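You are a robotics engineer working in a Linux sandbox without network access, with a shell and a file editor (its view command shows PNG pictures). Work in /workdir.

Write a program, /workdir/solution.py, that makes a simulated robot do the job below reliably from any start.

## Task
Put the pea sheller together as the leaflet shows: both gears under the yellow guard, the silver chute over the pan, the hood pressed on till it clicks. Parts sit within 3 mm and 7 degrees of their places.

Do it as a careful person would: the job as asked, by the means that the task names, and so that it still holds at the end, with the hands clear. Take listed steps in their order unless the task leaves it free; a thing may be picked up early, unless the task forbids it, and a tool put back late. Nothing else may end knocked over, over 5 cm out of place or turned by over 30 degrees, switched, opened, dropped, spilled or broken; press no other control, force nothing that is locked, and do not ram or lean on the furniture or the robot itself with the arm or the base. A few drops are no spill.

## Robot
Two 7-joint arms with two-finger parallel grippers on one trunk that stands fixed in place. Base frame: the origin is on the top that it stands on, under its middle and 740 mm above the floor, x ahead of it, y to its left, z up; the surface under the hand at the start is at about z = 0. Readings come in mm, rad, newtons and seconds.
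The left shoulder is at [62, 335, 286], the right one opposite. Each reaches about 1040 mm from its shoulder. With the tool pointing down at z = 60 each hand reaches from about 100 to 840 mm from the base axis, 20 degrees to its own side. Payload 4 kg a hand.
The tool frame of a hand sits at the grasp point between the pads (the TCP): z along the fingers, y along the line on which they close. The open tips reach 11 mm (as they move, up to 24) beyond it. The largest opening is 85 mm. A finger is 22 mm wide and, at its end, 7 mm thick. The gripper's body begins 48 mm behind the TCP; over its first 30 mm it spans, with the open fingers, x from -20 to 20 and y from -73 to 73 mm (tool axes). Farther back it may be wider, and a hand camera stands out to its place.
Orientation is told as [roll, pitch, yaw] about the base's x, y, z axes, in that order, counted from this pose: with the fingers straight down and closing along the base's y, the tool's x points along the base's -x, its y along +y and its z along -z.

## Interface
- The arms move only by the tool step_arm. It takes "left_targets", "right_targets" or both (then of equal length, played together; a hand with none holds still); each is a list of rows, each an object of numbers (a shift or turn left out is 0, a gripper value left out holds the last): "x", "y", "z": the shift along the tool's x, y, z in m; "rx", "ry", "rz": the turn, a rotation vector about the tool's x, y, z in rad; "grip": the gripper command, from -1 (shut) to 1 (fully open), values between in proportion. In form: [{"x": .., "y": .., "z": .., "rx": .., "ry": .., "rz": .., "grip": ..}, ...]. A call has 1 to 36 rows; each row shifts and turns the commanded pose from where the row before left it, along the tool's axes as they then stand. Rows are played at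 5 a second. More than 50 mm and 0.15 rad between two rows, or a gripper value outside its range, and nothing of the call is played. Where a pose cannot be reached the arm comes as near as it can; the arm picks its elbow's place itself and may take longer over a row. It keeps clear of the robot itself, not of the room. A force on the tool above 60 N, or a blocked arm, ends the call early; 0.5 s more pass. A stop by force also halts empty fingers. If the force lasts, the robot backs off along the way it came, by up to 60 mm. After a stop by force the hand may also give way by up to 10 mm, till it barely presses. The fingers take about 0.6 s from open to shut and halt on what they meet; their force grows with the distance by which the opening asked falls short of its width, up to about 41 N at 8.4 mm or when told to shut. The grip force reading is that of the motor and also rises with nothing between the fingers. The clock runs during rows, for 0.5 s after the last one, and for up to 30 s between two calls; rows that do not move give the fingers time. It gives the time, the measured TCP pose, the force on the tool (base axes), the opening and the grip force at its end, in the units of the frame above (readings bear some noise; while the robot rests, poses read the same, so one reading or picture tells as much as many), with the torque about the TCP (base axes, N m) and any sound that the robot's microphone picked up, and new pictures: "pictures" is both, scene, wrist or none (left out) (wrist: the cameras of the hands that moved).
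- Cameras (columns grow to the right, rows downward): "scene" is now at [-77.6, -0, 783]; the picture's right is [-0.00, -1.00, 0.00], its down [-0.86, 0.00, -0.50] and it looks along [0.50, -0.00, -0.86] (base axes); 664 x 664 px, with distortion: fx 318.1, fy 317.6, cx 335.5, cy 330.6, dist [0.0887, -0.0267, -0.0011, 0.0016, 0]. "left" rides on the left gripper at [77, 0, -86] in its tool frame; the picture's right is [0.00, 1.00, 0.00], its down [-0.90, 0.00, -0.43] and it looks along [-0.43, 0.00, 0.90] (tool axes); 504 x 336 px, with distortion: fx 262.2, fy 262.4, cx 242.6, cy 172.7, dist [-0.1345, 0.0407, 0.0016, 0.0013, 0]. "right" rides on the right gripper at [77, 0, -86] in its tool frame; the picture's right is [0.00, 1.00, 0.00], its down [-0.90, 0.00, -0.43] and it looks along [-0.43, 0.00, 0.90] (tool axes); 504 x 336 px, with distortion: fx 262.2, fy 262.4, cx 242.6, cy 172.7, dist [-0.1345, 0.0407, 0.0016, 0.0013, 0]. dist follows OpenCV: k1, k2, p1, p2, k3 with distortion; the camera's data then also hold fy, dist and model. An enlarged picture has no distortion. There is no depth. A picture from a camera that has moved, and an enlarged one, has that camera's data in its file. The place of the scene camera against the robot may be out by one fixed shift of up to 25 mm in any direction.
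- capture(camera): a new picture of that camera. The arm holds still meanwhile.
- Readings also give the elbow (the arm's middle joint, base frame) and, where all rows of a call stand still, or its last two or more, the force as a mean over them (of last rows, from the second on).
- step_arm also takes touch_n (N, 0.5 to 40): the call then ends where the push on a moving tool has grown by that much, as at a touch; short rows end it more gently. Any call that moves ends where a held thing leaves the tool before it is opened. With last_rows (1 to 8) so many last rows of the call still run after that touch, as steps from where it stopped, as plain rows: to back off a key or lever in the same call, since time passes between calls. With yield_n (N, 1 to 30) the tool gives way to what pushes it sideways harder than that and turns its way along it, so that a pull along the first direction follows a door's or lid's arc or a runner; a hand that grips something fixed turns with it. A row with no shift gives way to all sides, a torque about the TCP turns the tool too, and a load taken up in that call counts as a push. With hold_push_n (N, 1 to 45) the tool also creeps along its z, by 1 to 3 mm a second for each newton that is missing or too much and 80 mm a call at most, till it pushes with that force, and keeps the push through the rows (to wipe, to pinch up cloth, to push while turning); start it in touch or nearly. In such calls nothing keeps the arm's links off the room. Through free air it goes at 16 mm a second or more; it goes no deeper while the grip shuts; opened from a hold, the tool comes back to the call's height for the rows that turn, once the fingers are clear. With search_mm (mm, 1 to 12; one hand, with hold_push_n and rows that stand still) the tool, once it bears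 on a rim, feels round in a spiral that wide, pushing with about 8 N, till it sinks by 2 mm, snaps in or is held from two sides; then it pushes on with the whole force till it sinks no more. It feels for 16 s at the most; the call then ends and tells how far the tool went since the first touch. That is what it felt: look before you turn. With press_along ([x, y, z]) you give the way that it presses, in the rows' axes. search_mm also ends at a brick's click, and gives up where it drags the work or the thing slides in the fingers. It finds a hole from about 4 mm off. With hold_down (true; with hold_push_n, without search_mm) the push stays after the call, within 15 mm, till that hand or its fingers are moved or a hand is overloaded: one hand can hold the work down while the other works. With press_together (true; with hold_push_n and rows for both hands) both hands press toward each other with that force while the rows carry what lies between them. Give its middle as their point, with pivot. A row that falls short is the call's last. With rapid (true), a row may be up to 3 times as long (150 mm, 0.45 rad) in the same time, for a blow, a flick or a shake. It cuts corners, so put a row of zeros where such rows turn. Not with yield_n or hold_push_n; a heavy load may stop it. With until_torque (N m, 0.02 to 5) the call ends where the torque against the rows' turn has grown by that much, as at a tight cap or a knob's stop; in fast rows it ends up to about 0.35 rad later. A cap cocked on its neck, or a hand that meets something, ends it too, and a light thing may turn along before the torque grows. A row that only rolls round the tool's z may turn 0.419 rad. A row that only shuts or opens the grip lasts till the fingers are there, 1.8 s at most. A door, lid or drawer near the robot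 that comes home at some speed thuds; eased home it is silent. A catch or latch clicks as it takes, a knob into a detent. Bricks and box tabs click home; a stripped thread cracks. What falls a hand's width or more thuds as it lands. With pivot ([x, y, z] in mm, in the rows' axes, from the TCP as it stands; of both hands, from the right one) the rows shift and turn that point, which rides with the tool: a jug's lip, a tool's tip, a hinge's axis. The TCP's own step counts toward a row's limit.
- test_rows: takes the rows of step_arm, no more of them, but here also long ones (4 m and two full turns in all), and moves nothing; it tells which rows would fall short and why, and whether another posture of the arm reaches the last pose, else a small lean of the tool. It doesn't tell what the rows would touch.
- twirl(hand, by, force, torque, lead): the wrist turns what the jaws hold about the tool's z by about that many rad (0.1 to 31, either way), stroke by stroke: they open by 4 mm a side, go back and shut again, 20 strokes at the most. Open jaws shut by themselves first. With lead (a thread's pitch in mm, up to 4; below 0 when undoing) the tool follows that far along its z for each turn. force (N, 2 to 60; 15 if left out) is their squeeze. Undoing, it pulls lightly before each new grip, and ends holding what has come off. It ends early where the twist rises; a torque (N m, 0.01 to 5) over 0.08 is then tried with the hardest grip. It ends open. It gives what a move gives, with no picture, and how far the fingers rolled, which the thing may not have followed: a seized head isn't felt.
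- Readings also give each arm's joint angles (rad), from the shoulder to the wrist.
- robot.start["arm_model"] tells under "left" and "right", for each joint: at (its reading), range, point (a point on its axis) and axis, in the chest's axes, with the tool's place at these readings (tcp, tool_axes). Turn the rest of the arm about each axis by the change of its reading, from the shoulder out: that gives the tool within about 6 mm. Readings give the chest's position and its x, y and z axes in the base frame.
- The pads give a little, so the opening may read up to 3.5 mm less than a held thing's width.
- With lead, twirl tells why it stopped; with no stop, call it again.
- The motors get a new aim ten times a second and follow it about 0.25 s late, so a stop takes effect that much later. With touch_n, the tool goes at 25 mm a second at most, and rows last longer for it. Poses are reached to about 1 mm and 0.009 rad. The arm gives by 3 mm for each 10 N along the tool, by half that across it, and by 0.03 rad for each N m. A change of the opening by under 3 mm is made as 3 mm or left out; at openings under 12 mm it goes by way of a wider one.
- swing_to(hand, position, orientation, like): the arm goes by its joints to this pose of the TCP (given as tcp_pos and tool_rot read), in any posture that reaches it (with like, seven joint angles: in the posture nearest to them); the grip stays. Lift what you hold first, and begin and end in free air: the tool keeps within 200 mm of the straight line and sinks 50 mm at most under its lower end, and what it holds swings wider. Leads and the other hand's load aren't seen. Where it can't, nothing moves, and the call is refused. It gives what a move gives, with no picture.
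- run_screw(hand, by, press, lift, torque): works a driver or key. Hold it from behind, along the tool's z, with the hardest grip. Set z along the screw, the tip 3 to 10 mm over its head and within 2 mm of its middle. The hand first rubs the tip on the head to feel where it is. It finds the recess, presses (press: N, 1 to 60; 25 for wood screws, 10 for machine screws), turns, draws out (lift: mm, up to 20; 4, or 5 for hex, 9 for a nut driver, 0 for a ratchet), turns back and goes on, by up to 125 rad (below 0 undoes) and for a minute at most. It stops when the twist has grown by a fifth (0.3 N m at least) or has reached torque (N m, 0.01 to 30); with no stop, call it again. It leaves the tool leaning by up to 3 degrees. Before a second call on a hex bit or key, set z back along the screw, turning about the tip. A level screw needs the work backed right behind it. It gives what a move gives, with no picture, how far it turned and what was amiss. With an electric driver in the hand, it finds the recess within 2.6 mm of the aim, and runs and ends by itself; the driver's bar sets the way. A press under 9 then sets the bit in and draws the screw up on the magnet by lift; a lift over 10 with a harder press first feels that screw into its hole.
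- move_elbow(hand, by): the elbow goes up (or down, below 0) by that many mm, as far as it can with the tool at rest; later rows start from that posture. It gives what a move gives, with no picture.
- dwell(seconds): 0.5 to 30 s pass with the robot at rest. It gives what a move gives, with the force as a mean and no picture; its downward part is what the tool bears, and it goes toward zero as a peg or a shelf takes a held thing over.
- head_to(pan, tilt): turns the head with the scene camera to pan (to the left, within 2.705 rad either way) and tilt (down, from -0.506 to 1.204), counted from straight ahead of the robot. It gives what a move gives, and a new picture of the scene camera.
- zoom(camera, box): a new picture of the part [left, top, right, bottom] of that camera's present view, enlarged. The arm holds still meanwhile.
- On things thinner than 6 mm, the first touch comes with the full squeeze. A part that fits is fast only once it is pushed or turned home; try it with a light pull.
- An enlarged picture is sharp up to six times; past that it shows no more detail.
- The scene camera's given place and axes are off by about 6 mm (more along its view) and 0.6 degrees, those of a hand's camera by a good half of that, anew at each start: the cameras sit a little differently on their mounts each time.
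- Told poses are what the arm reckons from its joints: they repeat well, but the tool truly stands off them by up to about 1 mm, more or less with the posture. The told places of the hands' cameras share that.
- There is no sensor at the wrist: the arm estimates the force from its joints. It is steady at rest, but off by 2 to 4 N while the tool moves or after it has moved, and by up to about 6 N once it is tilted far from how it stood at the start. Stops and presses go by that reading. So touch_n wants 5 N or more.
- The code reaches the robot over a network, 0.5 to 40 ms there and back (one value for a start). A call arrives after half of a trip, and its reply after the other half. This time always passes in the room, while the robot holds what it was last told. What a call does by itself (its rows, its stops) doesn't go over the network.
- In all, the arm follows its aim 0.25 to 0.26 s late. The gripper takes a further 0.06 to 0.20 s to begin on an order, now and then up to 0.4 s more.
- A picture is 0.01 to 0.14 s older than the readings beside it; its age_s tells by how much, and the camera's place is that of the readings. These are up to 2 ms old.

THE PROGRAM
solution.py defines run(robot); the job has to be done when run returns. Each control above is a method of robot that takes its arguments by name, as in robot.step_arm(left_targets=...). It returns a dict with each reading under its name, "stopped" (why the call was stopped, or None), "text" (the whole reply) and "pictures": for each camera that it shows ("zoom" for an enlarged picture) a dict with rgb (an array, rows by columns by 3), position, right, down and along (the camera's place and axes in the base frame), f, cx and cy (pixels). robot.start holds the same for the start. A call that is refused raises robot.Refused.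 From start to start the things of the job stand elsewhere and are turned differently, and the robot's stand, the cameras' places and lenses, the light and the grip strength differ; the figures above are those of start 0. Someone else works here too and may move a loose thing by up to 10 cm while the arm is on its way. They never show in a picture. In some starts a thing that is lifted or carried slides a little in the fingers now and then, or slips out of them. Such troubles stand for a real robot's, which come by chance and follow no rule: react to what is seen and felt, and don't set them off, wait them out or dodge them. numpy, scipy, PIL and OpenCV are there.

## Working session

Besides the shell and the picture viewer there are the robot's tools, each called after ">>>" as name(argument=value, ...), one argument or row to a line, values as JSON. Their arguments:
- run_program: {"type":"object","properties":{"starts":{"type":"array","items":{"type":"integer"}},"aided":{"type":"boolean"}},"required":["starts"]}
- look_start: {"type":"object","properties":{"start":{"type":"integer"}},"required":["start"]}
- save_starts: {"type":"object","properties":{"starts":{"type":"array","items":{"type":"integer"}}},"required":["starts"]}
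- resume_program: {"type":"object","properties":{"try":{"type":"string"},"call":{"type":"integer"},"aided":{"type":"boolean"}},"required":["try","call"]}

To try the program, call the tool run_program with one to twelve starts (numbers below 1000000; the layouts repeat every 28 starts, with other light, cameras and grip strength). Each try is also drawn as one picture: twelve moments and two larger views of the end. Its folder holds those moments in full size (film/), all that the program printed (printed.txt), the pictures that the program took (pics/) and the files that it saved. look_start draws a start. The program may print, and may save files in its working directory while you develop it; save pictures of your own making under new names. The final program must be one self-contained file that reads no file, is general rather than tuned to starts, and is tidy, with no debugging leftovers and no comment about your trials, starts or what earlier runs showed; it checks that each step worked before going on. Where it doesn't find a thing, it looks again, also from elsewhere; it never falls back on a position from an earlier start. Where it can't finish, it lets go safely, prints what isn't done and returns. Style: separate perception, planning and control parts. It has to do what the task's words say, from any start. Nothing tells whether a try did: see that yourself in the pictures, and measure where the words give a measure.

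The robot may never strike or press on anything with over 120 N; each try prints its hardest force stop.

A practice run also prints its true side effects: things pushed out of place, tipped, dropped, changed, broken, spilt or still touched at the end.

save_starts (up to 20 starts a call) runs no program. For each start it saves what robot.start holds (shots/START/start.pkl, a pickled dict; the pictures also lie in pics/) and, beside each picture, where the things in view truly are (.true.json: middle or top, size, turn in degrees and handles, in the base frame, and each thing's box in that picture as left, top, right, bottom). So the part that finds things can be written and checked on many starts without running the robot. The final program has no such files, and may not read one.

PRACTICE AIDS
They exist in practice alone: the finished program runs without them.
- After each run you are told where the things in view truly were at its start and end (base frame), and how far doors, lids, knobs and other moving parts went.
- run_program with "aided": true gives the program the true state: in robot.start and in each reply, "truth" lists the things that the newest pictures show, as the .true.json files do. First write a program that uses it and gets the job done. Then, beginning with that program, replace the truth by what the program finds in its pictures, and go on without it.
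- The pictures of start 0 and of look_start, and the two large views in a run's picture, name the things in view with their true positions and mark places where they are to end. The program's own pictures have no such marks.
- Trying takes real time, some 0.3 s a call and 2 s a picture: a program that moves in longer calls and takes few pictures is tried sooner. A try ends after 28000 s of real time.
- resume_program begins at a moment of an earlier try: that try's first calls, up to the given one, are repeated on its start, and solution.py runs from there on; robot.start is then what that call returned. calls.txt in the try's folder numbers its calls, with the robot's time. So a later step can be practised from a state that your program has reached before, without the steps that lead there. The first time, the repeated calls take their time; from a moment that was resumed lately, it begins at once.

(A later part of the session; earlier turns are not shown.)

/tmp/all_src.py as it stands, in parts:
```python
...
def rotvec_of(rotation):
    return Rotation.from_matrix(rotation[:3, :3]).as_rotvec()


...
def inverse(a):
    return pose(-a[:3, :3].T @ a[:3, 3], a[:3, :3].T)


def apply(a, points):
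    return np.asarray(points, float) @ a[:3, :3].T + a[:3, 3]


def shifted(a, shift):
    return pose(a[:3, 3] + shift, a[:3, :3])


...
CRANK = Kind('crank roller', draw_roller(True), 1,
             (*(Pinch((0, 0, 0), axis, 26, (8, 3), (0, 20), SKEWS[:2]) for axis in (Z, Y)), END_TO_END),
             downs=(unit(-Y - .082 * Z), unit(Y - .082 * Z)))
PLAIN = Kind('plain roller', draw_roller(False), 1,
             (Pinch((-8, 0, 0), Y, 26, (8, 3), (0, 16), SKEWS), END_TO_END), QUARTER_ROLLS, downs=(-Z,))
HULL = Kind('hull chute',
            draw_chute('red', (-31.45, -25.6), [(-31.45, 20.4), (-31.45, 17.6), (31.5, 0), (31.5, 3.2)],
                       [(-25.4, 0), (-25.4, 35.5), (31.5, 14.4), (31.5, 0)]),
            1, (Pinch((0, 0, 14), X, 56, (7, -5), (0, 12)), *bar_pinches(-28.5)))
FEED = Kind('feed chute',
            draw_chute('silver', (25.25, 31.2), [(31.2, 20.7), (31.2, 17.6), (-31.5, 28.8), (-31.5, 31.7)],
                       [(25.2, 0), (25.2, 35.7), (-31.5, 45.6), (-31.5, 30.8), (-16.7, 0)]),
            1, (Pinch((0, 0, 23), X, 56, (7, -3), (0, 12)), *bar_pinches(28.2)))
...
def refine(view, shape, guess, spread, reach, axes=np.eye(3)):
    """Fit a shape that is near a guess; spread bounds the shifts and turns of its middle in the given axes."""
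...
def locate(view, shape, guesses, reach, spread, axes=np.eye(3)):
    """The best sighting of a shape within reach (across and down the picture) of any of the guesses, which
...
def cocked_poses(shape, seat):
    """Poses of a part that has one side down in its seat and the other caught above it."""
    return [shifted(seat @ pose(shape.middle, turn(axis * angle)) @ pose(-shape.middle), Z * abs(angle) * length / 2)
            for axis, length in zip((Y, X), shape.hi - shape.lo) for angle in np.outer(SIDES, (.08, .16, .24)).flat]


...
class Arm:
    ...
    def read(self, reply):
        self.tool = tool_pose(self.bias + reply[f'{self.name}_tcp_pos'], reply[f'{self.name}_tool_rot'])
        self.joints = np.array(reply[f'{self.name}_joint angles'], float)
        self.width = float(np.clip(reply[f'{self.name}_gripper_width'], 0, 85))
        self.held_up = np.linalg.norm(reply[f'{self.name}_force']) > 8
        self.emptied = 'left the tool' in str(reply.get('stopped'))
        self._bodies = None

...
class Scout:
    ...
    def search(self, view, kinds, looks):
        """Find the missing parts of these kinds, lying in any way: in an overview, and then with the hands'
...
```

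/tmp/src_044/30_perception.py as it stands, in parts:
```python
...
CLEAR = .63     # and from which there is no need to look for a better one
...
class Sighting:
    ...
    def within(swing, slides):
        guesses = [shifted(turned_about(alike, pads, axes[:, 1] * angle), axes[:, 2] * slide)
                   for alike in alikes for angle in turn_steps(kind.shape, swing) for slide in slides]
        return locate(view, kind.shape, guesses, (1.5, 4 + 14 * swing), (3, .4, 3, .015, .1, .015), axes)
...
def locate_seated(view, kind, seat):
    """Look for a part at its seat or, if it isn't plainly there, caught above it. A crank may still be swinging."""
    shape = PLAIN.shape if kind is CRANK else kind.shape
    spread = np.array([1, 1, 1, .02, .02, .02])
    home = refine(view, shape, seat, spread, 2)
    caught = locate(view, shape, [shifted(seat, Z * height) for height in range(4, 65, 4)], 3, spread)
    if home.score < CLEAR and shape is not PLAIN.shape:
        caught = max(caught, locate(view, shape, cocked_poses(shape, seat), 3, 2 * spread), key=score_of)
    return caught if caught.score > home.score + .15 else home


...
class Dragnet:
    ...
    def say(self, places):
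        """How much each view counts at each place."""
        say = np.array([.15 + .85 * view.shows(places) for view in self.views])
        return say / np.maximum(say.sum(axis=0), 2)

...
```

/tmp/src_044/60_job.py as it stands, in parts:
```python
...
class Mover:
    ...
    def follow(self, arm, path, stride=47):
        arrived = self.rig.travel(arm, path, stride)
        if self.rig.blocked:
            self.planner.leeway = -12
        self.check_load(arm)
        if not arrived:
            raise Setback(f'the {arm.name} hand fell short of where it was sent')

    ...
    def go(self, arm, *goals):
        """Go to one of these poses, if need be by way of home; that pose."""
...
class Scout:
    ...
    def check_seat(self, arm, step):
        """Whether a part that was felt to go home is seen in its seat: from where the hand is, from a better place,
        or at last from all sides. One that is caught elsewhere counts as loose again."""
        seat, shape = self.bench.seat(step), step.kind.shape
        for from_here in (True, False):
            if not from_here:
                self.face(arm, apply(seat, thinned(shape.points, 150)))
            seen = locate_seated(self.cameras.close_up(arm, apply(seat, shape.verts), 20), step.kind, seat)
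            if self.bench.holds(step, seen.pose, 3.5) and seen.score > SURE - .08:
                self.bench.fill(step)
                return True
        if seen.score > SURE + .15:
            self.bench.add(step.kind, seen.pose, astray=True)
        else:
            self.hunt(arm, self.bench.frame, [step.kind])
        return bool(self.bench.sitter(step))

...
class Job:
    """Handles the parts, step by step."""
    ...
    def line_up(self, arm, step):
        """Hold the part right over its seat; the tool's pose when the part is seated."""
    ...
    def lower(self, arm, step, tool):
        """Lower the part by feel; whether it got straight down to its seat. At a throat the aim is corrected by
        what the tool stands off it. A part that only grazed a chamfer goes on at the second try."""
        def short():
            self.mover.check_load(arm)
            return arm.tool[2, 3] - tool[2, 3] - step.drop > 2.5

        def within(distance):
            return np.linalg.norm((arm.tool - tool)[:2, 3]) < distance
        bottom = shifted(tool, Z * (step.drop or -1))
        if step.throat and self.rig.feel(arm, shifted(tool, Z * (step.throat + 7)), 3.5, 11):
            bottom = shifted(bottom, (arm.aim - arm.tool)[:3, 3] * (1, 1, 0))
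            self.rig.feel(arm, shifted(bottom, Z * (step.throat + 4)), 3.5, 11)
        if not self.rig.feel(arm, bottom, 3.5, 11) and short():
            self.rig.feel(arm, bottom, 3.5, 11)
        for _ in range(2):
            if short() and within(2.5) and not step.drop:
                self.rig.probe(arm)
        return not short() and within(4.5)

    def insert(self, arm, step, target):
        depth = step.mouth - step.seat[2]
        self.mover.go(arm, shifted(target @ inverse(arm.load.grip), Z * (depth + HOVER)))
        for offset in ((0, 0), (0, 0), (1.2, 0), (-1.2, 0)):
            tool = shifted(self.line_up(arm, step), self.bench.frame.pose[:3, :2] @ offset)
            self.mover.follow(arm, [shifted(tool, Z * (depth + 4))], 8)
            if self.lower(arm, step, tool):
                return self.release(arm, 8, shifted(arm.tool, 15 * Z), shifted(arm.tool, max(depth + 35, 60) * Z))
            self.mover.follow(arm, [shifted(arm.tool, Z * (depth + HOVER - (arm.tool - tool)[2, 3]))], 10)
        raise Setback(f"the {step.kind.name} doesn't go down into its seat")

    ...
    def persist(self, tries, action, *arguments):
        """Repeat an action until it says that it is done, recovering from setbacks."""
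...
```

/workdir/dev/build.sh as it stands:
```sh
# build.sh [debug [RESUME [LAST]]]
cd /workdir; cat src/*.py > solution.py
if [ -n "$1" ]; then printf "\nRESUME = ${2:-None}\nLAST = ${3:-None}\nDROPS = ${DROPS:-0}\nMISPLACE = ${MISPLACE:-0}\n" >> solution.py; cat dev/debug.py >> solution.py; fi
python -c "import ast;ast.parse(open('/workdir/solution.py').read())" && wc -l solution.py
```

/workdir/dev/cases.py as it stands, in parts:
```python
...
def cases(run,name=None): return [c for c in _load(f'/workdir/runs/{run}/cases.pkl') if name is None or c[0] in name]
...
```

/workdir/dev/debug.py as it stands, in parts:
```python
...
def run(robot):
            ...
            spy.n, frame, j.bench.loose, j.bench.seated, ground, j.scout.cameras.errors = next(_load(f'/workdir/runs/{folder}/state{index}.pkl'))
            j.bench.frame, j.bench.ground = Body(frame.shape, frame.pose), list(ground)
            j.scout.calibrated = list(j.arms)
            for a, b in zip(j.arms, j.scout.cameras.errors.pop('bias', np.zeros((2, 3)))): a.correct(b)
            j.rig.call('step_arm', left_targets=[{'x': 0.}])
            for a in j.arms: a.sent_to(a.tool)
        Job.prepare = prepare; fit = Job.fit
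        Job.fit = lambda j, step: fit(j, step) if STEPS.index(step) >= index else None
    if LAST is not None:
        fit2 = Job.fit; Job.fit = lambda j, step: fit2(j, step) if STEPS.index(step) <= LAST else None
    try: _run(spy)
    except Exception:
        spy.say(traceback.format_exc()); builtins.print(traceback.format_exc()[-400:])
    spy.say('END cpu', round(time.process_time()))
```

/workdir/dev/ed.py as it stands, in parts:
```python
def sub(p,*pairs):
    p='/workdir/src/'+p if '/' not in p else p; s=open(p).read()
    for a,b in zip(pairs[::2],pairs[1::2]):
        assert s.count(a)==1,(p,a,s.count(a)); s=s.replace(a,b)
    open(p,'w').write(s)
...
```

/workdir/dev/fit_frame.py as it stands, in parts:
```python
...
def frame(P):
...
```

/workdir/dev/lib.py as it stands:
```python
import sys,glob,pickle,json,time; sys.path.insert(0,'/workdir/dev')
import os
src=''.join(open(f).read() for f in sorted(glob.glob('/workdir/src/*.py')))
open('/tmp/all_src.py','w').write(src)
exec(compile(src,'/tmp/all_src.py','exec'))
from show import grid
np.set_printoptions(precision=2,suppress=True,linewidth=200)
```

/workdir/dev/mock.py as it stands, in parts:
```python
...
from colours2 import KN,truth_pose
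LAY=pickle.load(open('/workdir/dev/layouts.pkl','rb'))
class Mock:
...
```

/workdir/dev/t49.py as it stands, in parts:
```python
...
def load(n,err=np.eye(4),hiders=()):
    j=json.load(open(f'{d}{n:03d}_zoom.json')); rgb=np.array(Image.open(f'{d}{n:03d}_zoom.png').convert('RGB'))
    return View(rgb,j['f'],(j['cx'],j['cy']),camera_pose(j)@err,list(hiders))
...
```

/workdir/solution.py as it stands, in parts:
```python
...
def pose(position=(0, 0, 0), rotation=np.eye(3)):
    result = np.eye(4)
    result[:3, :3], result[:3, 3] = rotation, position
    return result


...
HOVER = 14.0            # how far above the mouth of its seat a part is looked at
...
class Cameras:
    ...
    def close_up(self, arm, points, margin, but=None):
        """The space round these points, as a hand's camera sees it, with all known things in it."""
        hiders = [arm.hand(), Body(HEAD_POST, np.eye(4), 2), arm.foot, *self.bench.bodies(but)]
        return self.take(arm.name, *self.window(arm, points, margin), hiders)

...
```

```bash
cd /workdir; cat > dev/t51.py <<'E'
import glob,re,sys
import numpy as np
num=lambda s:np.array([float(x) for x in re.findall(r'-?\d+\.?\d*(?:e-?\d+)?',s)])
for f in sorted(glob.glob('runs/*/log.txt')):
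    if int(f[5:8])<int(sys.argv[1]): continue
    L=open(f).read().splitlines()
    for i,l in enumerate(L):
        m=re.search(r'locate_held (.*?) (\d\.\d\d)',l)
        if not m or 'refine frame' not in L[i+1]: continue
        for k in L[i+2:i+30]:
            if 'locate_held' in k or 'Setback' in k or 'locate_seated' in k: break
            if 'went since' in k:
                print(f[5:-8],f'{m[1]:15s}',L[i+2].split('travel ')[1][:45] if 'travel' in L[i+2] else '',re.search(r'touch\': (\[.*?\])',k)[1],'ran out' if 'stopped' not in k else '')
E
python dev/t51.py 20 | sort -k2,3
```

```text
024_start222 bronze bearing  right True to [536.38 -29.41 177.98] off [ 0. [-1.0, 0.3, -0.1] ran out
024_start222 bronze bearing  right True to [536.38 -29.41 177.98] off [ 0. [1.3, -0.7, -0.1] ran out
020_start118 feed chute      left True to [490.02 -82.98 186.5 ] off [0.14 [-1.9, -0.7, -16.2] 
021_start122 feed chute      right True to [490.4  -82.35 186.49] off [ 0. [-0.8, -1.4, -16.6] 
021_start124 feed chute      right True to [490.08 -83.01 185.61] off [ 0. [0.0, 0.8, -1.2] 
021_start124 feed chute      right True to [490.08 -83.01 185.61] off [ 0. [2.2, -3.5, -7.1] 
021_start127 feed chute      right True to [491.12 -83.68 185.26] off [ 0. [-1.6, -1.1, -16.4] 
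023_start135 feed chute      left True to [489.37 -83.26 186.49] off [-0.2 [-1.4, -0.3, -15.0] 
024_start216 feed chute      right True to [216.12 -90.13 185.39] off [-0. [-0.8, -1.6, -16.8] 
024_start217 feed chute      left True to [491.86 -85.44 187.28] off [-0.4 [-1.8, -0.8, -16.2] 
024_start220 feed chute      left True to [489.73 -84.95 186.69] off [-0.4 [-1.4, -0.4, -15.7] 
028_start222 feed chute      right True to [490.66 -84.14 185.47] off [0.4 [-0.2, -1.5, -2.5] 
030_start242 feed chute      left True to [489.98 -84.47 186.24] off [ 0.  [-1.0, -0.4, -15.1] 
030_start247 feed chute      left True to [489.22 -85.08 186.31] off [-0.5 [1.1, -0.3, -16.1] 
031_start252 feed chute      left True to [489.56 -84.06 186.19] off [0.24 [-1.3, -0.6, -1.2] ran out
031_start254 feed chute      right True to [440.28 -82.74 185.95] off [ 0. [-1.6, -1.4, -16.7] 
036_start261 feed chute      right True to [489.96 -84.03 185.54] off [ 0. [-1.0, -0.6, -15.6] 
043_start296 feed chute      left True to [492.06 -83.96 185.98] off [ 0.3 [-1.6, -0.4, -1.2] ran out
044_start312 feed chute      left True to [489.48 -84.75 186.93] off [0.04 [1.4, 0.3, -2.4] ran out
022_start201 gear guard      left True to [418.63 -29.52 217.63] off [-0.3 [0.2, -0.7, -1.0] ran out
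029_start227 gear guard      right True to [417.02 -28.98 216.53] off [ 0. [-1.6, -2.4, 0.4] ran out
043_start299 gear guard      left True to [417.69 -29.82 217.7 ] off [ 0.6 [0.6, 0.7, -2.0] ran out
021_start124 hood            left True to [496.18 -29.87 196.02] off [ 0.4 [-4.0, 1.0, -4.6] ran out
023_start133 hood            left True to [486.89 -29.25 195.46] off [-0.1 [2.1, -0.1, -6.7] 
024_start212 hood            left True to [488.73 -29.41 195.4 ] off [ 0.0 [1.7, -0.7, -6.4] 
024_start213 hood            left True to [487.04 -30.26 195.37] off [0.13 [1.6, -0.4, -6.1] 
024_start217 hood            left True to [494.33 -30.   195.17] off [-0.3 [-1.8, 0.1, -5.5] 
029_start224 hood            left True to [486.39 -29.78 195.23] off [-0.1 [2.2, -0.3, -6.3] 
029_start229 hood            left True to [486.48 -29.83 194.97] off [ 0.2 [1.2, 0.0, -1.0] ran out
029_start235 hood            left True to [481.09 -29.97 194.86] off [-0.9 [-1.7, 1.9, -5.4] 
030_start245 hood            left True to [491.42 -29.7  194.78] off [-0.0 [-1.6, 0.8, -4.7] 
031_start252 hood            left True to [489.73 -29.77 193.76] off [ 0.6 [-1.3, 1.4, -5.0] 
036_start268 hood            left True to [488.27 -29.49 195.28] off [-0.2 [1.8, 0.1, -6.6] 
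043_start301 hood            left True to [487.19 -29.98 194.84] off [-0.4 [2.3, 0.2, -6.7] 
020_start109 hood            right True to [392.33 -29.93 195.4 ] off [ 0. [-2.1, -0.6, -6.0] 
020_start117 hood            right True to [494.04 -29.37 198.87] off [ 0. [-1.3, -0.9, -5.1] 
024_start222 hood            right True to [485.59 -30.01 196.06] off [ 0. [2.6, 0.3, -7.0] 
030_start244 hood            right True to [270.47 -85.62 195.06] off [ 0. [-0.2, -1.8, -5.4] 
031_start259 hood            right True to [ 319.85 -137.9   194.45] off [ [0.3, -1.8, -4.9] 
036_start261 hood            right True to [485.61 -29.8  200.04] off [ 0. [2.5, -0.4, -7.1] 
043_start293 hood            right True to [441.62 -28.99 194.88] off [-0. [-1.4, -0.6, -5.3] 
043_start300 hood            right True to [270.27 -87.64 194.62] off [0.2 [0.1, -3.4, -7.3] 
020_start120 hull chute      left True to [490.07  24.93 178.76] off [0.3  [-1.4, 0.7, -16.2] 
021_start126 hull chute      left True to [490.26  24.93 177.47] off [ 0.9 [-2.3, 0.0, -14.8] 
022_start202 hull chute      right True to [490.55  25.67 176.55] off [ 0. [0.0, 1.7, -2.4] ran out
022_start209 hull chute      left True to [441.31  25.13 177.71] off [-0.1 [-1.6, 0.1, -15.8] 
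022_start211 hull chute      right True to [490.26  25.06 177.36] off [ 0. [-2.1, -0.9, -12.3] 
023_start132 hull chute      right True to [324.72 -90.95 177.36] off [-0. [-0.4, 0.5, -0.9] ran out
023_start138 hull chute      left True to [489.93  24.65 178.71] off [0.57 [-0.5, 0.6, -16.7] 
024_start214 hull chute      right True to [490.34  24.48 177.03] off [-0. [-1.5, -0.6, -15.4] 
024_start216 hull chute      right True to [323.35 -89.72 177.67] off [-0. [0.4, -1.0, -1.8] ran out
024_start221 hull chute      right True to [390.47  24.05 177.33] off [-0. [-1.3, -0.4, -15.8] 
024_start222 hull chute      left True to [489.98  23.84 176.96] off [ 0.4 [-1.6, -1.2, -3.8] ran out
030_start238 hull chute      left True to [490.83  24.   178.2 ] off [ 0.1 [-1.3, 0.7, -2.2] 
030_start241 hull chute      right True to [489.69  25.12 176.69] off [ 0. [-1.6, -1.1, -11.7] 
031_start255 hull chute      right True to [489.2   24.74 176.51] off [0.1 [-0.2, 0.2, -1.6] 
036_start261 hull chute      left True to [490.39  25.22 176.89] off [-0.3 [-1.6, 0.4, -15.8] 
036_start263 hull chute      right True to [490.04  24.65 176.91] off [ 0. [-0.8, 0.0, -1.1] ran out
036_start263 hull chute      right True to [490.04  24.65 176.91] off [ 0. [-0.8, 1.1, -3.2] ran out
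036_start266 hull chute      left True to [490.49  25.2  177.64] off [ 0.2 [-1.8, -0.2, -14.5] 
043_start295 hull chute      right True to [490.36  24.7  176.74] off [0.5 [-1.2, 0.6, -1.5] ran out
044_start309 hull chute      right True to [390.74  25.05 178.58] off [-0. [-1.1, -0.1, -9.2] 
020_start109 nylon bearing   right True to [435.5  -30.7  188.86] off [-0. [0.0, -0.9, -0.1] 
020_start109 nylon bearing   right True to [435.5  -30.7  188.86] off [-0. [0.2, 0.0, -10.5] 
020_start121 nylon bearing   left True to [535.36 -31.57 191.88] off [-0.5 [0.3, 0.6, -10.7] 
021_start125 nylon bearing   left True to [485.27 -30.97 190.54] off [0.01 [0.3, 0.6, -10.6] 
022_start205 nylon bearing   right True to [536.48 -29.38 188.94] off [ 0. [0.0, -0.2, -10.5] 
022_start205 nylon bearing   right True to [536.48 -29.38 188.94] off [ 0. [0.3, -0.7, 0.0] 
023_start133 nylon bearing   right True to [535.47 -30.63 188.6 ] off [-0. [-0.5, -0.7, -10.5] 
031_start249 nylon bearing   right True to [436.3  -30.39 189.64] off [-0. [-0.4, -1.0, -10.4] 
044_start305 nylon bearing   right True to [435.48 -30.3  188.86] off [ 0. [-0.1, 0.2, -10.5] 
044_start305 nylon bearing   right True to [435.48 -30.3  188.86] off [ 0. [0.0, -0.7, 0.0] 
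021_start129 pea pan         left True to [ 481.49 -140.39   72.7 ] off [  [-0.8, 0.9, -0.9] ran out
023_start135 pea pan         right True to [489.85 -98.37  66.31] off [ 0. [-0.3, 0.3, -4.9] 
035_start0 pea pan         right True to [ 488.97 -105.29   66.58] off [ [-1.8, 0.8, -4.8] 
037_start11 pea pan         left True to [ 490.67 -103.31   67.14] off [  [-1.4, 3.8, -5.9] 
```

```bash
cd /workdir; cp -r src /tmp/src_047; cat > dev/t52.py <<'E'
"""All seat sightings on record: home, caught and cocked fits."""
from cases import *
part=int(sys.argv[1]); out=[]
runs=[os.path.basename(d) for d in sorted(glob.glob('/workdir/runs/*')) if int(os.path.basename(d)[:3])>=30 and os.path.exists(d+'/cases.pkl')]
for run in runs[part::2]:
    for name,k,a,r,t in cases(run,('locate_seated',)):
        v,kind,seat=a[:3]
        if kind in (CRANK,PLAIN): continue
        if kind not in (HULL,FEED) and int(run[:3])<43: continue
        sh=kind.shape; sp=np.array([1,1,1,.02,.02,.02]); t0=time.process_time()
        home=refine(v,sh,seat,sp,2); caught=locate(v,sh,[shifted(seat,Z*h) for h in range(4,65,4)],3,sp); t1=time.process_time()
        c=locate(v,sh,cocked_poses(sh,seat),3,2*sp); t2=time.process_time()
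        f=lambda s:(s.score,apply(inverse(seat)@s.pose,sh.middle)-sh.middle,np.degrees(rotvec_of(inverse(seat)@s.pose)))
        out.append((run,k,kind.name,f(home),f(caught),f(c),t1-t0,t2-t1))
pickle.dump(out,open(f'/tmp/seat{part}.pkl','wb'))
E
cd dev; export OMP_NUM_THREADS=1 OPENBLAS_NUM_THREADS=1; time (python t52.py 0 & python t52.py 1; wait); python - <<'E'
import pickle,numpy as np,collections
np.set_printoptions(precision=1,suppress=True)
R=pickle.load(open('/tmp/seat0.pkl','rb'))+pickle.load(open('/tmp/seat1.pkl','rb'))
by=collections.defaultdict(list)
for r in R: by[r[2]].append(r)
for k,v in by.items():
    gain=np.array([max(r[4][0],r[5][0])-r[3][0] for r in v])
    print(k,len(v),'gain pct',np.percentile(gain,[50,90,99,100]).round(2).tolist(),'t',np.mean([r[6] for r in v]).round(2),np.mean([r[7] for r in v]).round(2),'pitch',np.percentile([r[3][2][0] for r in v],[0,10,50,90,100]))
    for r,g in zip(v,gain):
        b=max(r[4],r[5],key=lambda s:s[0])
        if g>.04: print('   ',r[0],r[1],f'home {r[3][0]:.2f}',r[3][1],r[3][2],f'other {b[0]:.2f}',b[1],b[2])
E
```

```text
hull chute 64 gain pct [0.02, 0.04, 0.26, 0.27] t 0.57 0.36 pitch [-5.1 -3.4 -2.5 -2.   0.3]
    030_start240 270 home 0.86 [ 0.4 -0.5 -1.2] [-2.2  0.4 -0.2] other 0.90 [ 0.4 -0.2 -1.5] [-4.5  0.  -0. ]
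    036_start263 241 home 0.64 [-0.6 -0.8  2.6] [-1.5  1.2  0.5] other 0.89 [-0.9  0.7  4.4] [-8.   0.   0.1]
    036_start263 244 home 0.58 [-0.9 -0.8  0.3] [ 0.3 -0.8  0.8] other 0.85 [-1.1 -1.3  3.4] [-7.1 -0.7  0.1]
    031_start259 390 home 0.84 [-0.1 -0.7 -1.8] [-1.3 -0.1  0.2] other 0.88 [-0.2 -0.1 -2.1] [-4.6  0.2 -0. ]
feed chute 65 gain pct [0.0, 0.01, 0.22, 0.28] t 0.93 0.64 pitch [-0.5  2.9  3.2  3.4  3.5]
    042_start291 256 home 0.24 [0.7 0.9 0.1] [ 1.1  0.4 -0.1] other 0.52 [2.2 6.1 0.5] [-8.1  3.8 -0.3]
    042_start291 259 home 0.36 [-0.3 -0.8  0.1] [-0.5  0.6 -1.1] other 0.42 [-0.5 -4.1 16.3] [ 0.3  1.5 -0.1]
    046_start309 286 home 0.71 [ 0.6 -0.7 -0.9] [ 1.1  0.4 -0.3] other 0.77 [ 0.6 -0.6 -1. ] [ 2.7  0.2 -0.1]
    030_start243 300 home 0.62 [ 0.2 -0.   3.1] [ 2.9  0.3 -0. ] other 0.81 [ 0.9 -0.5 -0.5] [3.8 0.7 0. ]
pea pan 24 gain pct [-0.0, 0.0, 0.09, 0.1] t 0.39 0.35 pitch [-0.4 -0.3  0.1  0.3  1.3]
    043_start297 61 home 0.76 [0.2 0.4 0. ] [-0.2 -1.  -0. ] other 0.87 [ 1.2  0.4 -0.2] [-0.   0.3  0.2]
    044_start315 64 home 0.90 [ 0.  -0.   0.7] [ 1.3 -0.  -0.1] other 0.95 [0.  0.6 0.6] [-0.3  0.  -0. ]
bronze bearing 48 gain pct [-0.0, 0.0, 0.02, 0.02] t 0.31 0.25 pitch [-0.2 -0.1  0.1  0.2  0.5]
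nylon bearing 48 gain pct [-0.0, 0.01, 0.02, 0.02] t 0.29 0.3 pitch [-0.7 -0.3  0.   0.2  0.3]
pressure block 48 gain pct [0.0, 0.01, 0.01, 0.01] t 0.48 0.34 pitch [-0.6 -0.3 -0.   0.2  0.5]
gear guard 25 gain pct [-0.0, 0.01, 0.11, 0.13] t 0.5 0.36 pitch [-0.6 -0.4 -0.1  0.   0.3]
    044_start306 300 home 0.76 [0.4 0.2 0.3] [ 0.1 -0.7 -0.1] other 0.89 [-0.6 -0.1  2. ] [-0.5  2.2 -0.1]
hood 25 gain pct [0.01, 0.06, 0.07, 0.07] t 1.05 0.87 pitch [-0.8 -0.7 -0.   0.7  1.4]
    044_start305 293 home 0.74 [ 0.7  0.  -0.3] [ 0.9 -0.4 -0.7] other 0.79 [-0.1  0.4 -3.6] [ 3.1  0.6 -0.3]
    044_start311 404 home 0.76 [-0.  -0.3  0.3] [ 0.5 -0.2 -0.1] other 0.82 [ 0.7 -0.8 -5. ] [-1.7  0.3 -0.1]
    046_start309 325 home 0.77 [-0.6 -0.6  0.4] [-0.5  0.  -0.1] other 0.83 [ 0.5 -0.2 -4.4] [ 3.   0.3 -0. ]
    044_start310 458 home 0.71 [-0.9  0.5  0. ] [ 0.2  0.2 -0.1] other 0.78 [ 0.2  1.4 -3.5] [ 3.6  0.3 -0.3]
    044_start312 383 home 0.76 [-0.   0.2 -1.2] [-0.2  0.8  0. ] other 0.82 [ 0.8  0.2 -1.3] [-0.2  1.3  0. ]
real	3m8.726s
user	5m49.486s
sys	0m5.378s
```

```bash
cd /workdir; python - <<'E'
import sys; sys.path.insert(0,'/workdir/dev')
from ed import *
sub('30_perception.py','''    """Look for a part at its seat or, if it isn't plainly there, caught above it. A crank may still be swinging."""
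''','''    """Look for a part at its seat, and caught or cocked above it. A crank may still be swinging."""
''')
sub('30_perception.py','''    if home.score < CLEAR and shape is not PLAIN.shape:
''','''    if shape is not PLAIN.shape:
''')
sub('60_job.py','''        or at last from all sides. One that is caught elsewhere counts as loose again."""
        seat, shape = self.bench.seat(step), step.kind.shape
''','''        or at last from all sides. The clearer sighting counts. A part that is caught elsewhere is loose again."""
        seat, shape = self.bench.seat(step), step.kind.shape
        seen = Sighting(seat)
''')
sub('60_job.py','''            seen = locate_seated(self.cameras.close_up(arm, apply(seat, shape.verts), 20), step.kind, seat)
''','''            view = self.cameras.close_up(arm, apply(seat, shape.verts), 20)
            seen = max(seen, locate_seated(view, step.kind, seat), key=score_of)
''')
sub('60_job.py','''        what the tool stands off it. A part that only grazed a chamfer goes on at the second try."""
''','''        what the tool stands off it. A part that only grazed a chamfer goes on at the second try. One that bears on
        a rim is felt round, but not at a throat, where that would turn it in the fingers and wedge it."""
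''')
sub('60_job.py','''            if short() and within(2.5) and not step.drop:
''','''            if short() and within(2.5) and not (step.drop or step.throat):
''')
sub('60_job.py','''        for offset in ((0, 0), (0, 0), (1.2, 0), (-1.2, 0)):
            tool = shifted(self.line_up(arm, step), self.bench.frame.pose[:3, :2] @ offset)
''','''        for offset in (0, -.7, .7, 0, -1.3, 1.3):
            tool = shifted(self.line_up(arm, step), self.bench.frame.pose[:3, 0] * offset)
''')
E
sh dev/build.sh debug; python - <<'E'
s=open('/workdir/solution.py').read()
old="    if LAST is not None:\n"
assert s.count(old)==1
s=s.replace(old,'''    insert0 = Job.insert
    def sweep(j, arm, step, target):
        depth = step.mouth - step.seat[2]
        j.mover.go(arm, shifted(target @ inverse(arm.load.grip), Z * (depth + HOVER)))
        for offset in ((0, 0), (.6, 0), (-.6, 0), (1.1, 0), (-1.1, 0), (0, .8), (0, -.8), (1.6, 0), (-1.6, 0)):
            tool = shifted(j.line_up(arm, step), j.bench.frame.pose[:3, :2] @ offset)
            j.mover.follow(arm, [shifted(tool, Z * (depth + 4))], 8); n = spy.n
            ok = j.lower(arm, step, tool)
            spy.say('SWEEP', step.kind.name, arm.name, offset, bool(ok), spy.n - n, (arm.tool - tool)[:3, 3].round(1))
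            j.mover.follow(arm, [shifted(arm.tool, Z * (depth + HOVER - (arm.tool - tool)[2, 3]))], 10)
        return insert0(j, arm, step, target)
    Job.insert = sweep
    Job.fit = lambda j, step: j.persist(6, j.place, step) if step.throat else None
'''+old)
open('/workdir/solution.py','w').write(s)
E
```

```text
3145 solution.py
```

>>> run_program(
  starts=[326,309,263,300,295,315],
  aided=true,
)

```text
start 326: the program ran to its end; ended at 740 s after 471 calls; force stops 0; side effects: none; picture: runs/048_start326/film.png
truly, at the start (base frame, mm): pea pan middle [511.0, 106.0, 17.0], turned 60.0 degrees; bronze bearing middle [263.0, 34.0, 7.0], turned -41.0 degrees; bronze bearing middle [390.0, 240.0, 7.0], turned 140.0 degrees; nylon bearing middle [421.0, 133.0, 13.0], turned -145.0 degrees; nylon bearing middle [349.0, -55.0, 13.0], turned -157.0 degrees; pressure block middle [153.0, 83.0, 10.0], turned 140.0 degrees; pressure block middle [372.0, 83.0, 10.0], turned -159.0 degrees; crank roller middle [751.0, -152.0, 11.0], turned -34.0 degrees; plain roller middle [919.0, -24.0, 13.0], turned -158.0 degrees; feed chute middle [230.0, -312.0, 23.0], turned 73.0 degrees; hull chute middle [189.0, -55.0, 18.0], turned -11.0 degrees; gear guard middle [239.0, 150.0, 38.0], turned 120.0 degrees; roller hood middle [778.0, 90.0, 16.0], turned -90.0 degrees
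truly, at the end (base frame, mm): pea pan middle [511.0, 106.0, 17.0], turned 60.0 degrees; bronze bearing middle [263.0, 34.0, 7.0], turned -41.0 degrees; bronze bearing middle [390.0, 240.0, 7.0], turned 140.0 degrees; nylon bearing middle [421.0, 133.0, 13.0], turned -145.0 degrees; nylon bearing middle [349.0, -55.0, 13.0], turned -157.0 degrees; pressure block middle [153.0, 83.0, 10.0], turned 140.0 degrees; pressure block middle [372.0, 83.0, 10.0], turned -159.0 degrees; crank roller middle [751.0, -152.0, 11.0], turned -34.0 degrees; plain roller middle [919.0, -24.0, 13.0], turned -158.0 degrees; feed chute middle [230.0, -312.0, 23.0], turned 73.0 degrees; hull chute middle [491.0, 239.0, 18.0], turned 30.0 degrees; gear guard middle [239.0, 150.0, 38.0], turned 120.0 degrees; roller hood middle [778.0, 90.0, 16.0], turned -90.0 degrees

start 309: the program ran to its end; ended at 644 s after 400 calls; force stops 0; side effects: none; picture: runs/048_start309/film.png
truly, at the start (base frame, mm): pea pan middle [307.0, 151.0, 17.0], turned -75.0 degrees; bronze bearing middle [342.0, -256.0, 7.0], turned -114.0 degrees; bronze bearing middle [132.0, -28.0, 7.0], turned -97.0 degrees; nylon bearing middle [228.0, -53.0, 13.0], turned -55.0 degrees; nylon bearing middle [525.0, -154.0, 13.0], turned 42.0 degrees; pressure block middle [139.0, -80.0, 10.0], turned -132.0 degrees; pressure block middle [284.0, -212.0, 10.0], turned -53.0 degrees; crank roller middle [675.0, -226.0, 11.0], turned 9.0 degrees; plain roller middle [543.0, -40.0, 13.0], turned -113.0 degrees; feed chute middle [62.0, -175.0, 23.0], turned -11.0 degrees; hull chute middle [28.0, 128.0, 18.0], turned 117.0 degrees; gear guard middle [196.0, 30.0, 38.0], turned 116.0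 degrees; roller hood middle [851.0, -21.0, 16.0], turned 87.0 degrees; leaflet middle [621.0, 311.0, 133.0], turned 4.0 degrees
truly, at the end (base frame, mm): pea pan middle [307.0, 151.0, 17.0], turned -75.0 degrees; bronze bearing middle [342.0, -256.0, 7.0], turned -114.0 degrees; bronze bearing middle [132.0, -28.0, 7.0], turned -97.0 degrees; nylon bearing middle [228.0, -53.0, 13.0], turned -55.0 degrees; nylon bearing middle [525.0, -154.0, 13.0], turned 42.0 degrees; pressure block middle [139.0, -80.0, 10.0], turned -132.0 degrees; pressure block middle [284.0, -212.0, 10.0], turned -53.0 degrees; crank roller middle [675.0, -226.0, 11.0], turned 9.0 degrees; plain roller middle [543.0, -40.0, 13.0], turned -113.0 degrees; feed chute middle [391.0, -85.0, 107.0], turned 0.0 degrees; hull chute middle [391.0, 25.0, 102.0], turned 0.0 degrees; gear guard middle [196.0, 30.0, 38.0], turned 116.0 degrees; roller hood middle [851.0, -21.0, 16.0], turned 87.0 degrees

start 263: the program ran to its end; ended at 640 s after 405 calls; force stops 0; side effects: none; picture: runs/048_start263/film.png
truly, at the start (base frame, mm): pea pan middle [678.0, 105.0, 17.0], turned -105.0 degrees; bronze bearing middle [513.0, -319.0, 7.0], turned 21.0 degrees; bronze bearing middle [328.0, 59.0, 7.0], turned -35.0 degrees; nylon bearing middle [195.0, -130.0, 13.0], turned 71.0 degrees; nylon bearing middle [137.0, -74.0, 13.0], turned -171.0 degrees; pressure block middle [492.0, -263.0, 10.0], turned 162.0 degrees; pressure block middle [270.0, -173.0, 10.0], turned 12.0 degrees; crank roller middle [744.0, -122.0, 11.0], turned -16.0 degrees; plain roller middle [450.0, 92.0, 13.0], turned -150.0 degrees; feed chute middle [257.0, -23.0, 23.0], turned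 84.0 degrees; hull chute middle [121.0, 87.0, 18.0], turned 34.0 degrees; gear guard middle [264.0, 114.0, 38.0], turned 24.0 degrees; roller hood middle [888.0, 49.0, 16.0], turned 142.0 degrees
truly, at the end (base frame, mm): pea pan middle [678.0, 105.0, 17.0], turned -105.0 degrees; bronze bearing middle [513.0, -319.0, 7.0], turned 21.0 degrees; bronze bearing middle [328.0, 59.0, 7.0], turned -35.0 degrees; nylon bearing middle [195.0, -130.0, 13.0], turned 71.0 degrees; nylon bearing middle [137.0, -74.0, 13.0], turned -171.0 degrees; pressure block middle [492.0, -263.0, 10.0], turned 162.0 degrees; pressure block middle [270.0, -173.0, 10.0], turned 12.0 degrees; crank roller middle [744.0, -122.0, 11.0], turned -16.0 degrees; plain roller middle [450.0, 92.0, 13.0], turned -150.0 degrees; feed chute middle [490.0, -85.0, 107.0], turned 0.0 degrees; hull chute middle [491.0, 25.0, 102.0], turned 0.0 degrees; gear guard middle [264.0, 114.0, 38.0], turned 24.0 degrees; roller hood middle [888.0, 49.0, 16.0], turned 142.0 degrees

start 300: the program ran to its end; ended at 401 s after 238 calls; force stops 0; side effects: none; picture: runs/048_start300/film.png
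truly, at the start (base frame, mm): pea pan middle [457.0, -77.0, 17.0], turned -113.0 degrees; bronze bearing middle [27.0, 206.0, 7.0], turned 60.0 degrees; bronze bearing middle [254.0, 109.0, 7.0], turned 123.0 degrees; nylon bearing middle [106.0, -209.0, 13.0], turned -35.0 degrees; nylon bearing middle [135.0, 164.0, 13.0], turned -47.0 degrees; pressure block middle [276.0, 334.0, 10.0], turned 101.0 degrees; pressure block middle [109.0, 35.0, 10.0], turned -83.0 degrees; crank roller middle [178.0, -404.0, 11.0], turned -94.0 degrees; plain roller middle [71.0, -118.0, 13.0], turned 38.0 degrees; feed chute middle [299.0, 218.0, 23.0], turned -22.0 degrees; hull chute middle [453.0, 60.0, 18.0], turned -129.0 degrees; gear guard middle [489.0, 196.0, 38.0], turned -39.0 degrees; roller hood middle [386.0, -349.0, 16.0], turned 125.0 degrees; roller rest middle [290.0, -340.0, 14.0], turned -90.0 degrees; leaflet middle [568.0, -384.0, 133.0], turned -87.0 degrees
truly, at the end (base frame, mm): pea pan middle [457.0, -77.0, 17.0], turned -113.0 degrees; bronze bearing middle [27.0, 206.0, 7.0], turned 60.0 degrees; bronze bearing middle [254.0, 109.0, 7.0], turned 123.0 degrees; nylon bearing middle [106.0, -209.0, 13.0], turned -35.0 degrees; nylon bearing middle [135.0, 164.0, 13.0], turned -47.0 degrees; pressure block middle [276.0, 334.0, 10.0], turned 101.0 degrees; pressure block middle [109.0, 35.0, 10.0], turned -83.0 degrees; crank roller middle [178.0, -404.0, 11.0], turned -94.0 degrees; plain roller middle [71.0, -118.0, 13.0], turned 38.0 degrees; feed chute middle [215.0, -90.0, 107.0], turned -90.0 degrees; hull chute middle [325.0, -89.0, 102.0], turned -90.0 degrees; gear guard middle [489.0, 196.0, 38.0], turned -39.0 degrees; roller hood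 middle [386.0, -349.0, 16.0], turned 125.0 degrees

start 295: the program ran to its end; ended at 337 s after 210 calls; force stops 0; side effects: none; picture: runs/048_start295/film.png
truly, at the start (base frame, mm): pea pan middle [689.0, -196.0, 17.0], turned -180.0 degrees; bronze bearing middle [311.0, -68.0, 7.0], turned 27.0 degrees; bronze bearing middle [288.0, -145.0, 7.0], turned -154.0 degrees; nylon bearing middle [599.0, -195.0, 13.0], turned -38.0 degrees; nylon bearing middle [411.0, 192.0, 13.0], turned 145.0 degrees; pressure block middle [477.0, 95.0, 10.0], turned 96.0 degrees; pressure block middle [261.0, -27.0, 10.0], turned -119.0 degrees; crank roller middle [856.0, -134.0, 11.0], turned -13.0 degrees; plain roller middle [777.0, 30.0, 13.0], turned -177.0 degrees; feed chute middle [270.0, 259.0, 23.0], turned 155.0 degrees; hull chute middle [184.0, 122.0, 18.0], turned -69.0 degrees; gear guard middle [392.0, -247.0, 38.0], turned -175.0 degrees; roller hood middle [930.0, -24.0, 16.0], turned 5.0 degrees; leaflet middle [719.0, 251.0, 133.0], turned 5.0 degrees
truly, at the end (base frame, mm): pea pan middle [689.0, -196.0, 17.0], turned -180.0 degrees; bronze bearing middle [311.0, -68.0, 7.0], turned 27.0 degrees; bronze bearing middle [288.0, -145.0, 7.0], turned -154.0 degrees; nylon bearing middle [599.0, -195.0, 13.0], turned -38.0 degrees; nylon bearing middle [411.0, 192.0, 13.0], turned 145.0 degrees; pressure block middle [477.0, 95.0, 10.0], turned 96.0 degrees; pressure block middle [261.0, -27.0, 10.0], turned -119.0 degrees; crank roller middle [856.0, -134.0, 11.0], turned -13.0 degrees; plain roller middle [777.0, 30.0, 13.0], turned -177.0 degrees; feed chute middle [491.0, -85.0, 107.0], turned 0.0 degrees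; hull chute middle [490.0, 25.0, 102.0], turned 0.0 degrees; gear guard middle [392.0, -247.0, 38.0], turned -175.0 degrees; roller hood middle [930.0, -24.0, 16.0], turned 5.0 degrees

start 315: the program ran to its end; ended at 379 s after 248 calls; force stops 0; side effects: none; picture: runs/048_start315/film.png
truly, at the start (base frame, mm): pea pan middle [459.0, -239.0, 17.0], turned 3.0 degrees; bronze bearing middle [353.0, 21.0, 7.0], turned 75.0 degrees; bronze bearing middle [237.0, 30.0, 7.0], turned 88.0 degrees; nylon bearing middle [285.0, 247.0, 13.0], turned -132.0 degrees; nylon bearing middle [456.0, -52.0, 13.0], turned 139.0 degrees; pressure block middle [319.0, 169.0, 10.0], turned 77.0 degrees; pressure block middle [388.0, 164.0, 10.0], turned -54.0 degrees; crank roller middle [216.0, -404.0, 11.0], turned -81.0 degrees; plain roller middle [383.0, -395.0, 18.0], turned -173.0 degrees; feed chute middle [106.0, 210.0, 23.0], turned -54.0 degrees; hull chute middle [388.0, 240.0, 18.0], turned -174.0 degrees; gear guard middle [522.0, 92.0, 38.0], turned 10.0 degrees; roller hood middle [466.0, -504.0, 16.0], turned -84.0 degrees; roller rest middle [324.0, -381.0, 14.0], turned -86.0 degrees; leaflet middle [652.0, -398.0, 133.0], turned -84.0 degrees
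truly, at the end (base frame, mm): pea pan middle [459.0, -239.0, 17.0], turned 3.0 degrees; bronze bearing middle [353.0, 21.0, 7.0], turned 75.0 degrees; bronze bearing middle [237.0, 30.0, 7.0], turned 88.0 degrees; nylon bearing middle [285.0, 247.0, 13.0], turned -132.0 degrees; nylon bearing middle [456.0, -52.0, 13.0], turned 139.0 degrees; pressure block middle [319.0, 169.0, 10.0], turned 77.0 degrees; pressure block middle [388.0, 164.0, 10.0], turned -54.0 degrees; crank roller middle [216.0, -404.0, 11.0], turned -81.0 degrees; plain roller middle [383.0, -395.0, 18.0], turned -173.0 degrees; feed chute middle [265.0, -140.0, 107.0], turned -90.0 degrees; hull chute middle [375.0, -140.0, 102.0], turned -90.0 degrees; gear guard middle [522.0, 92.0, 38.0], turned 10.0 degrees; roller hood middle [466.0, -504.0, 16.0], turned -84.0 degrees
```

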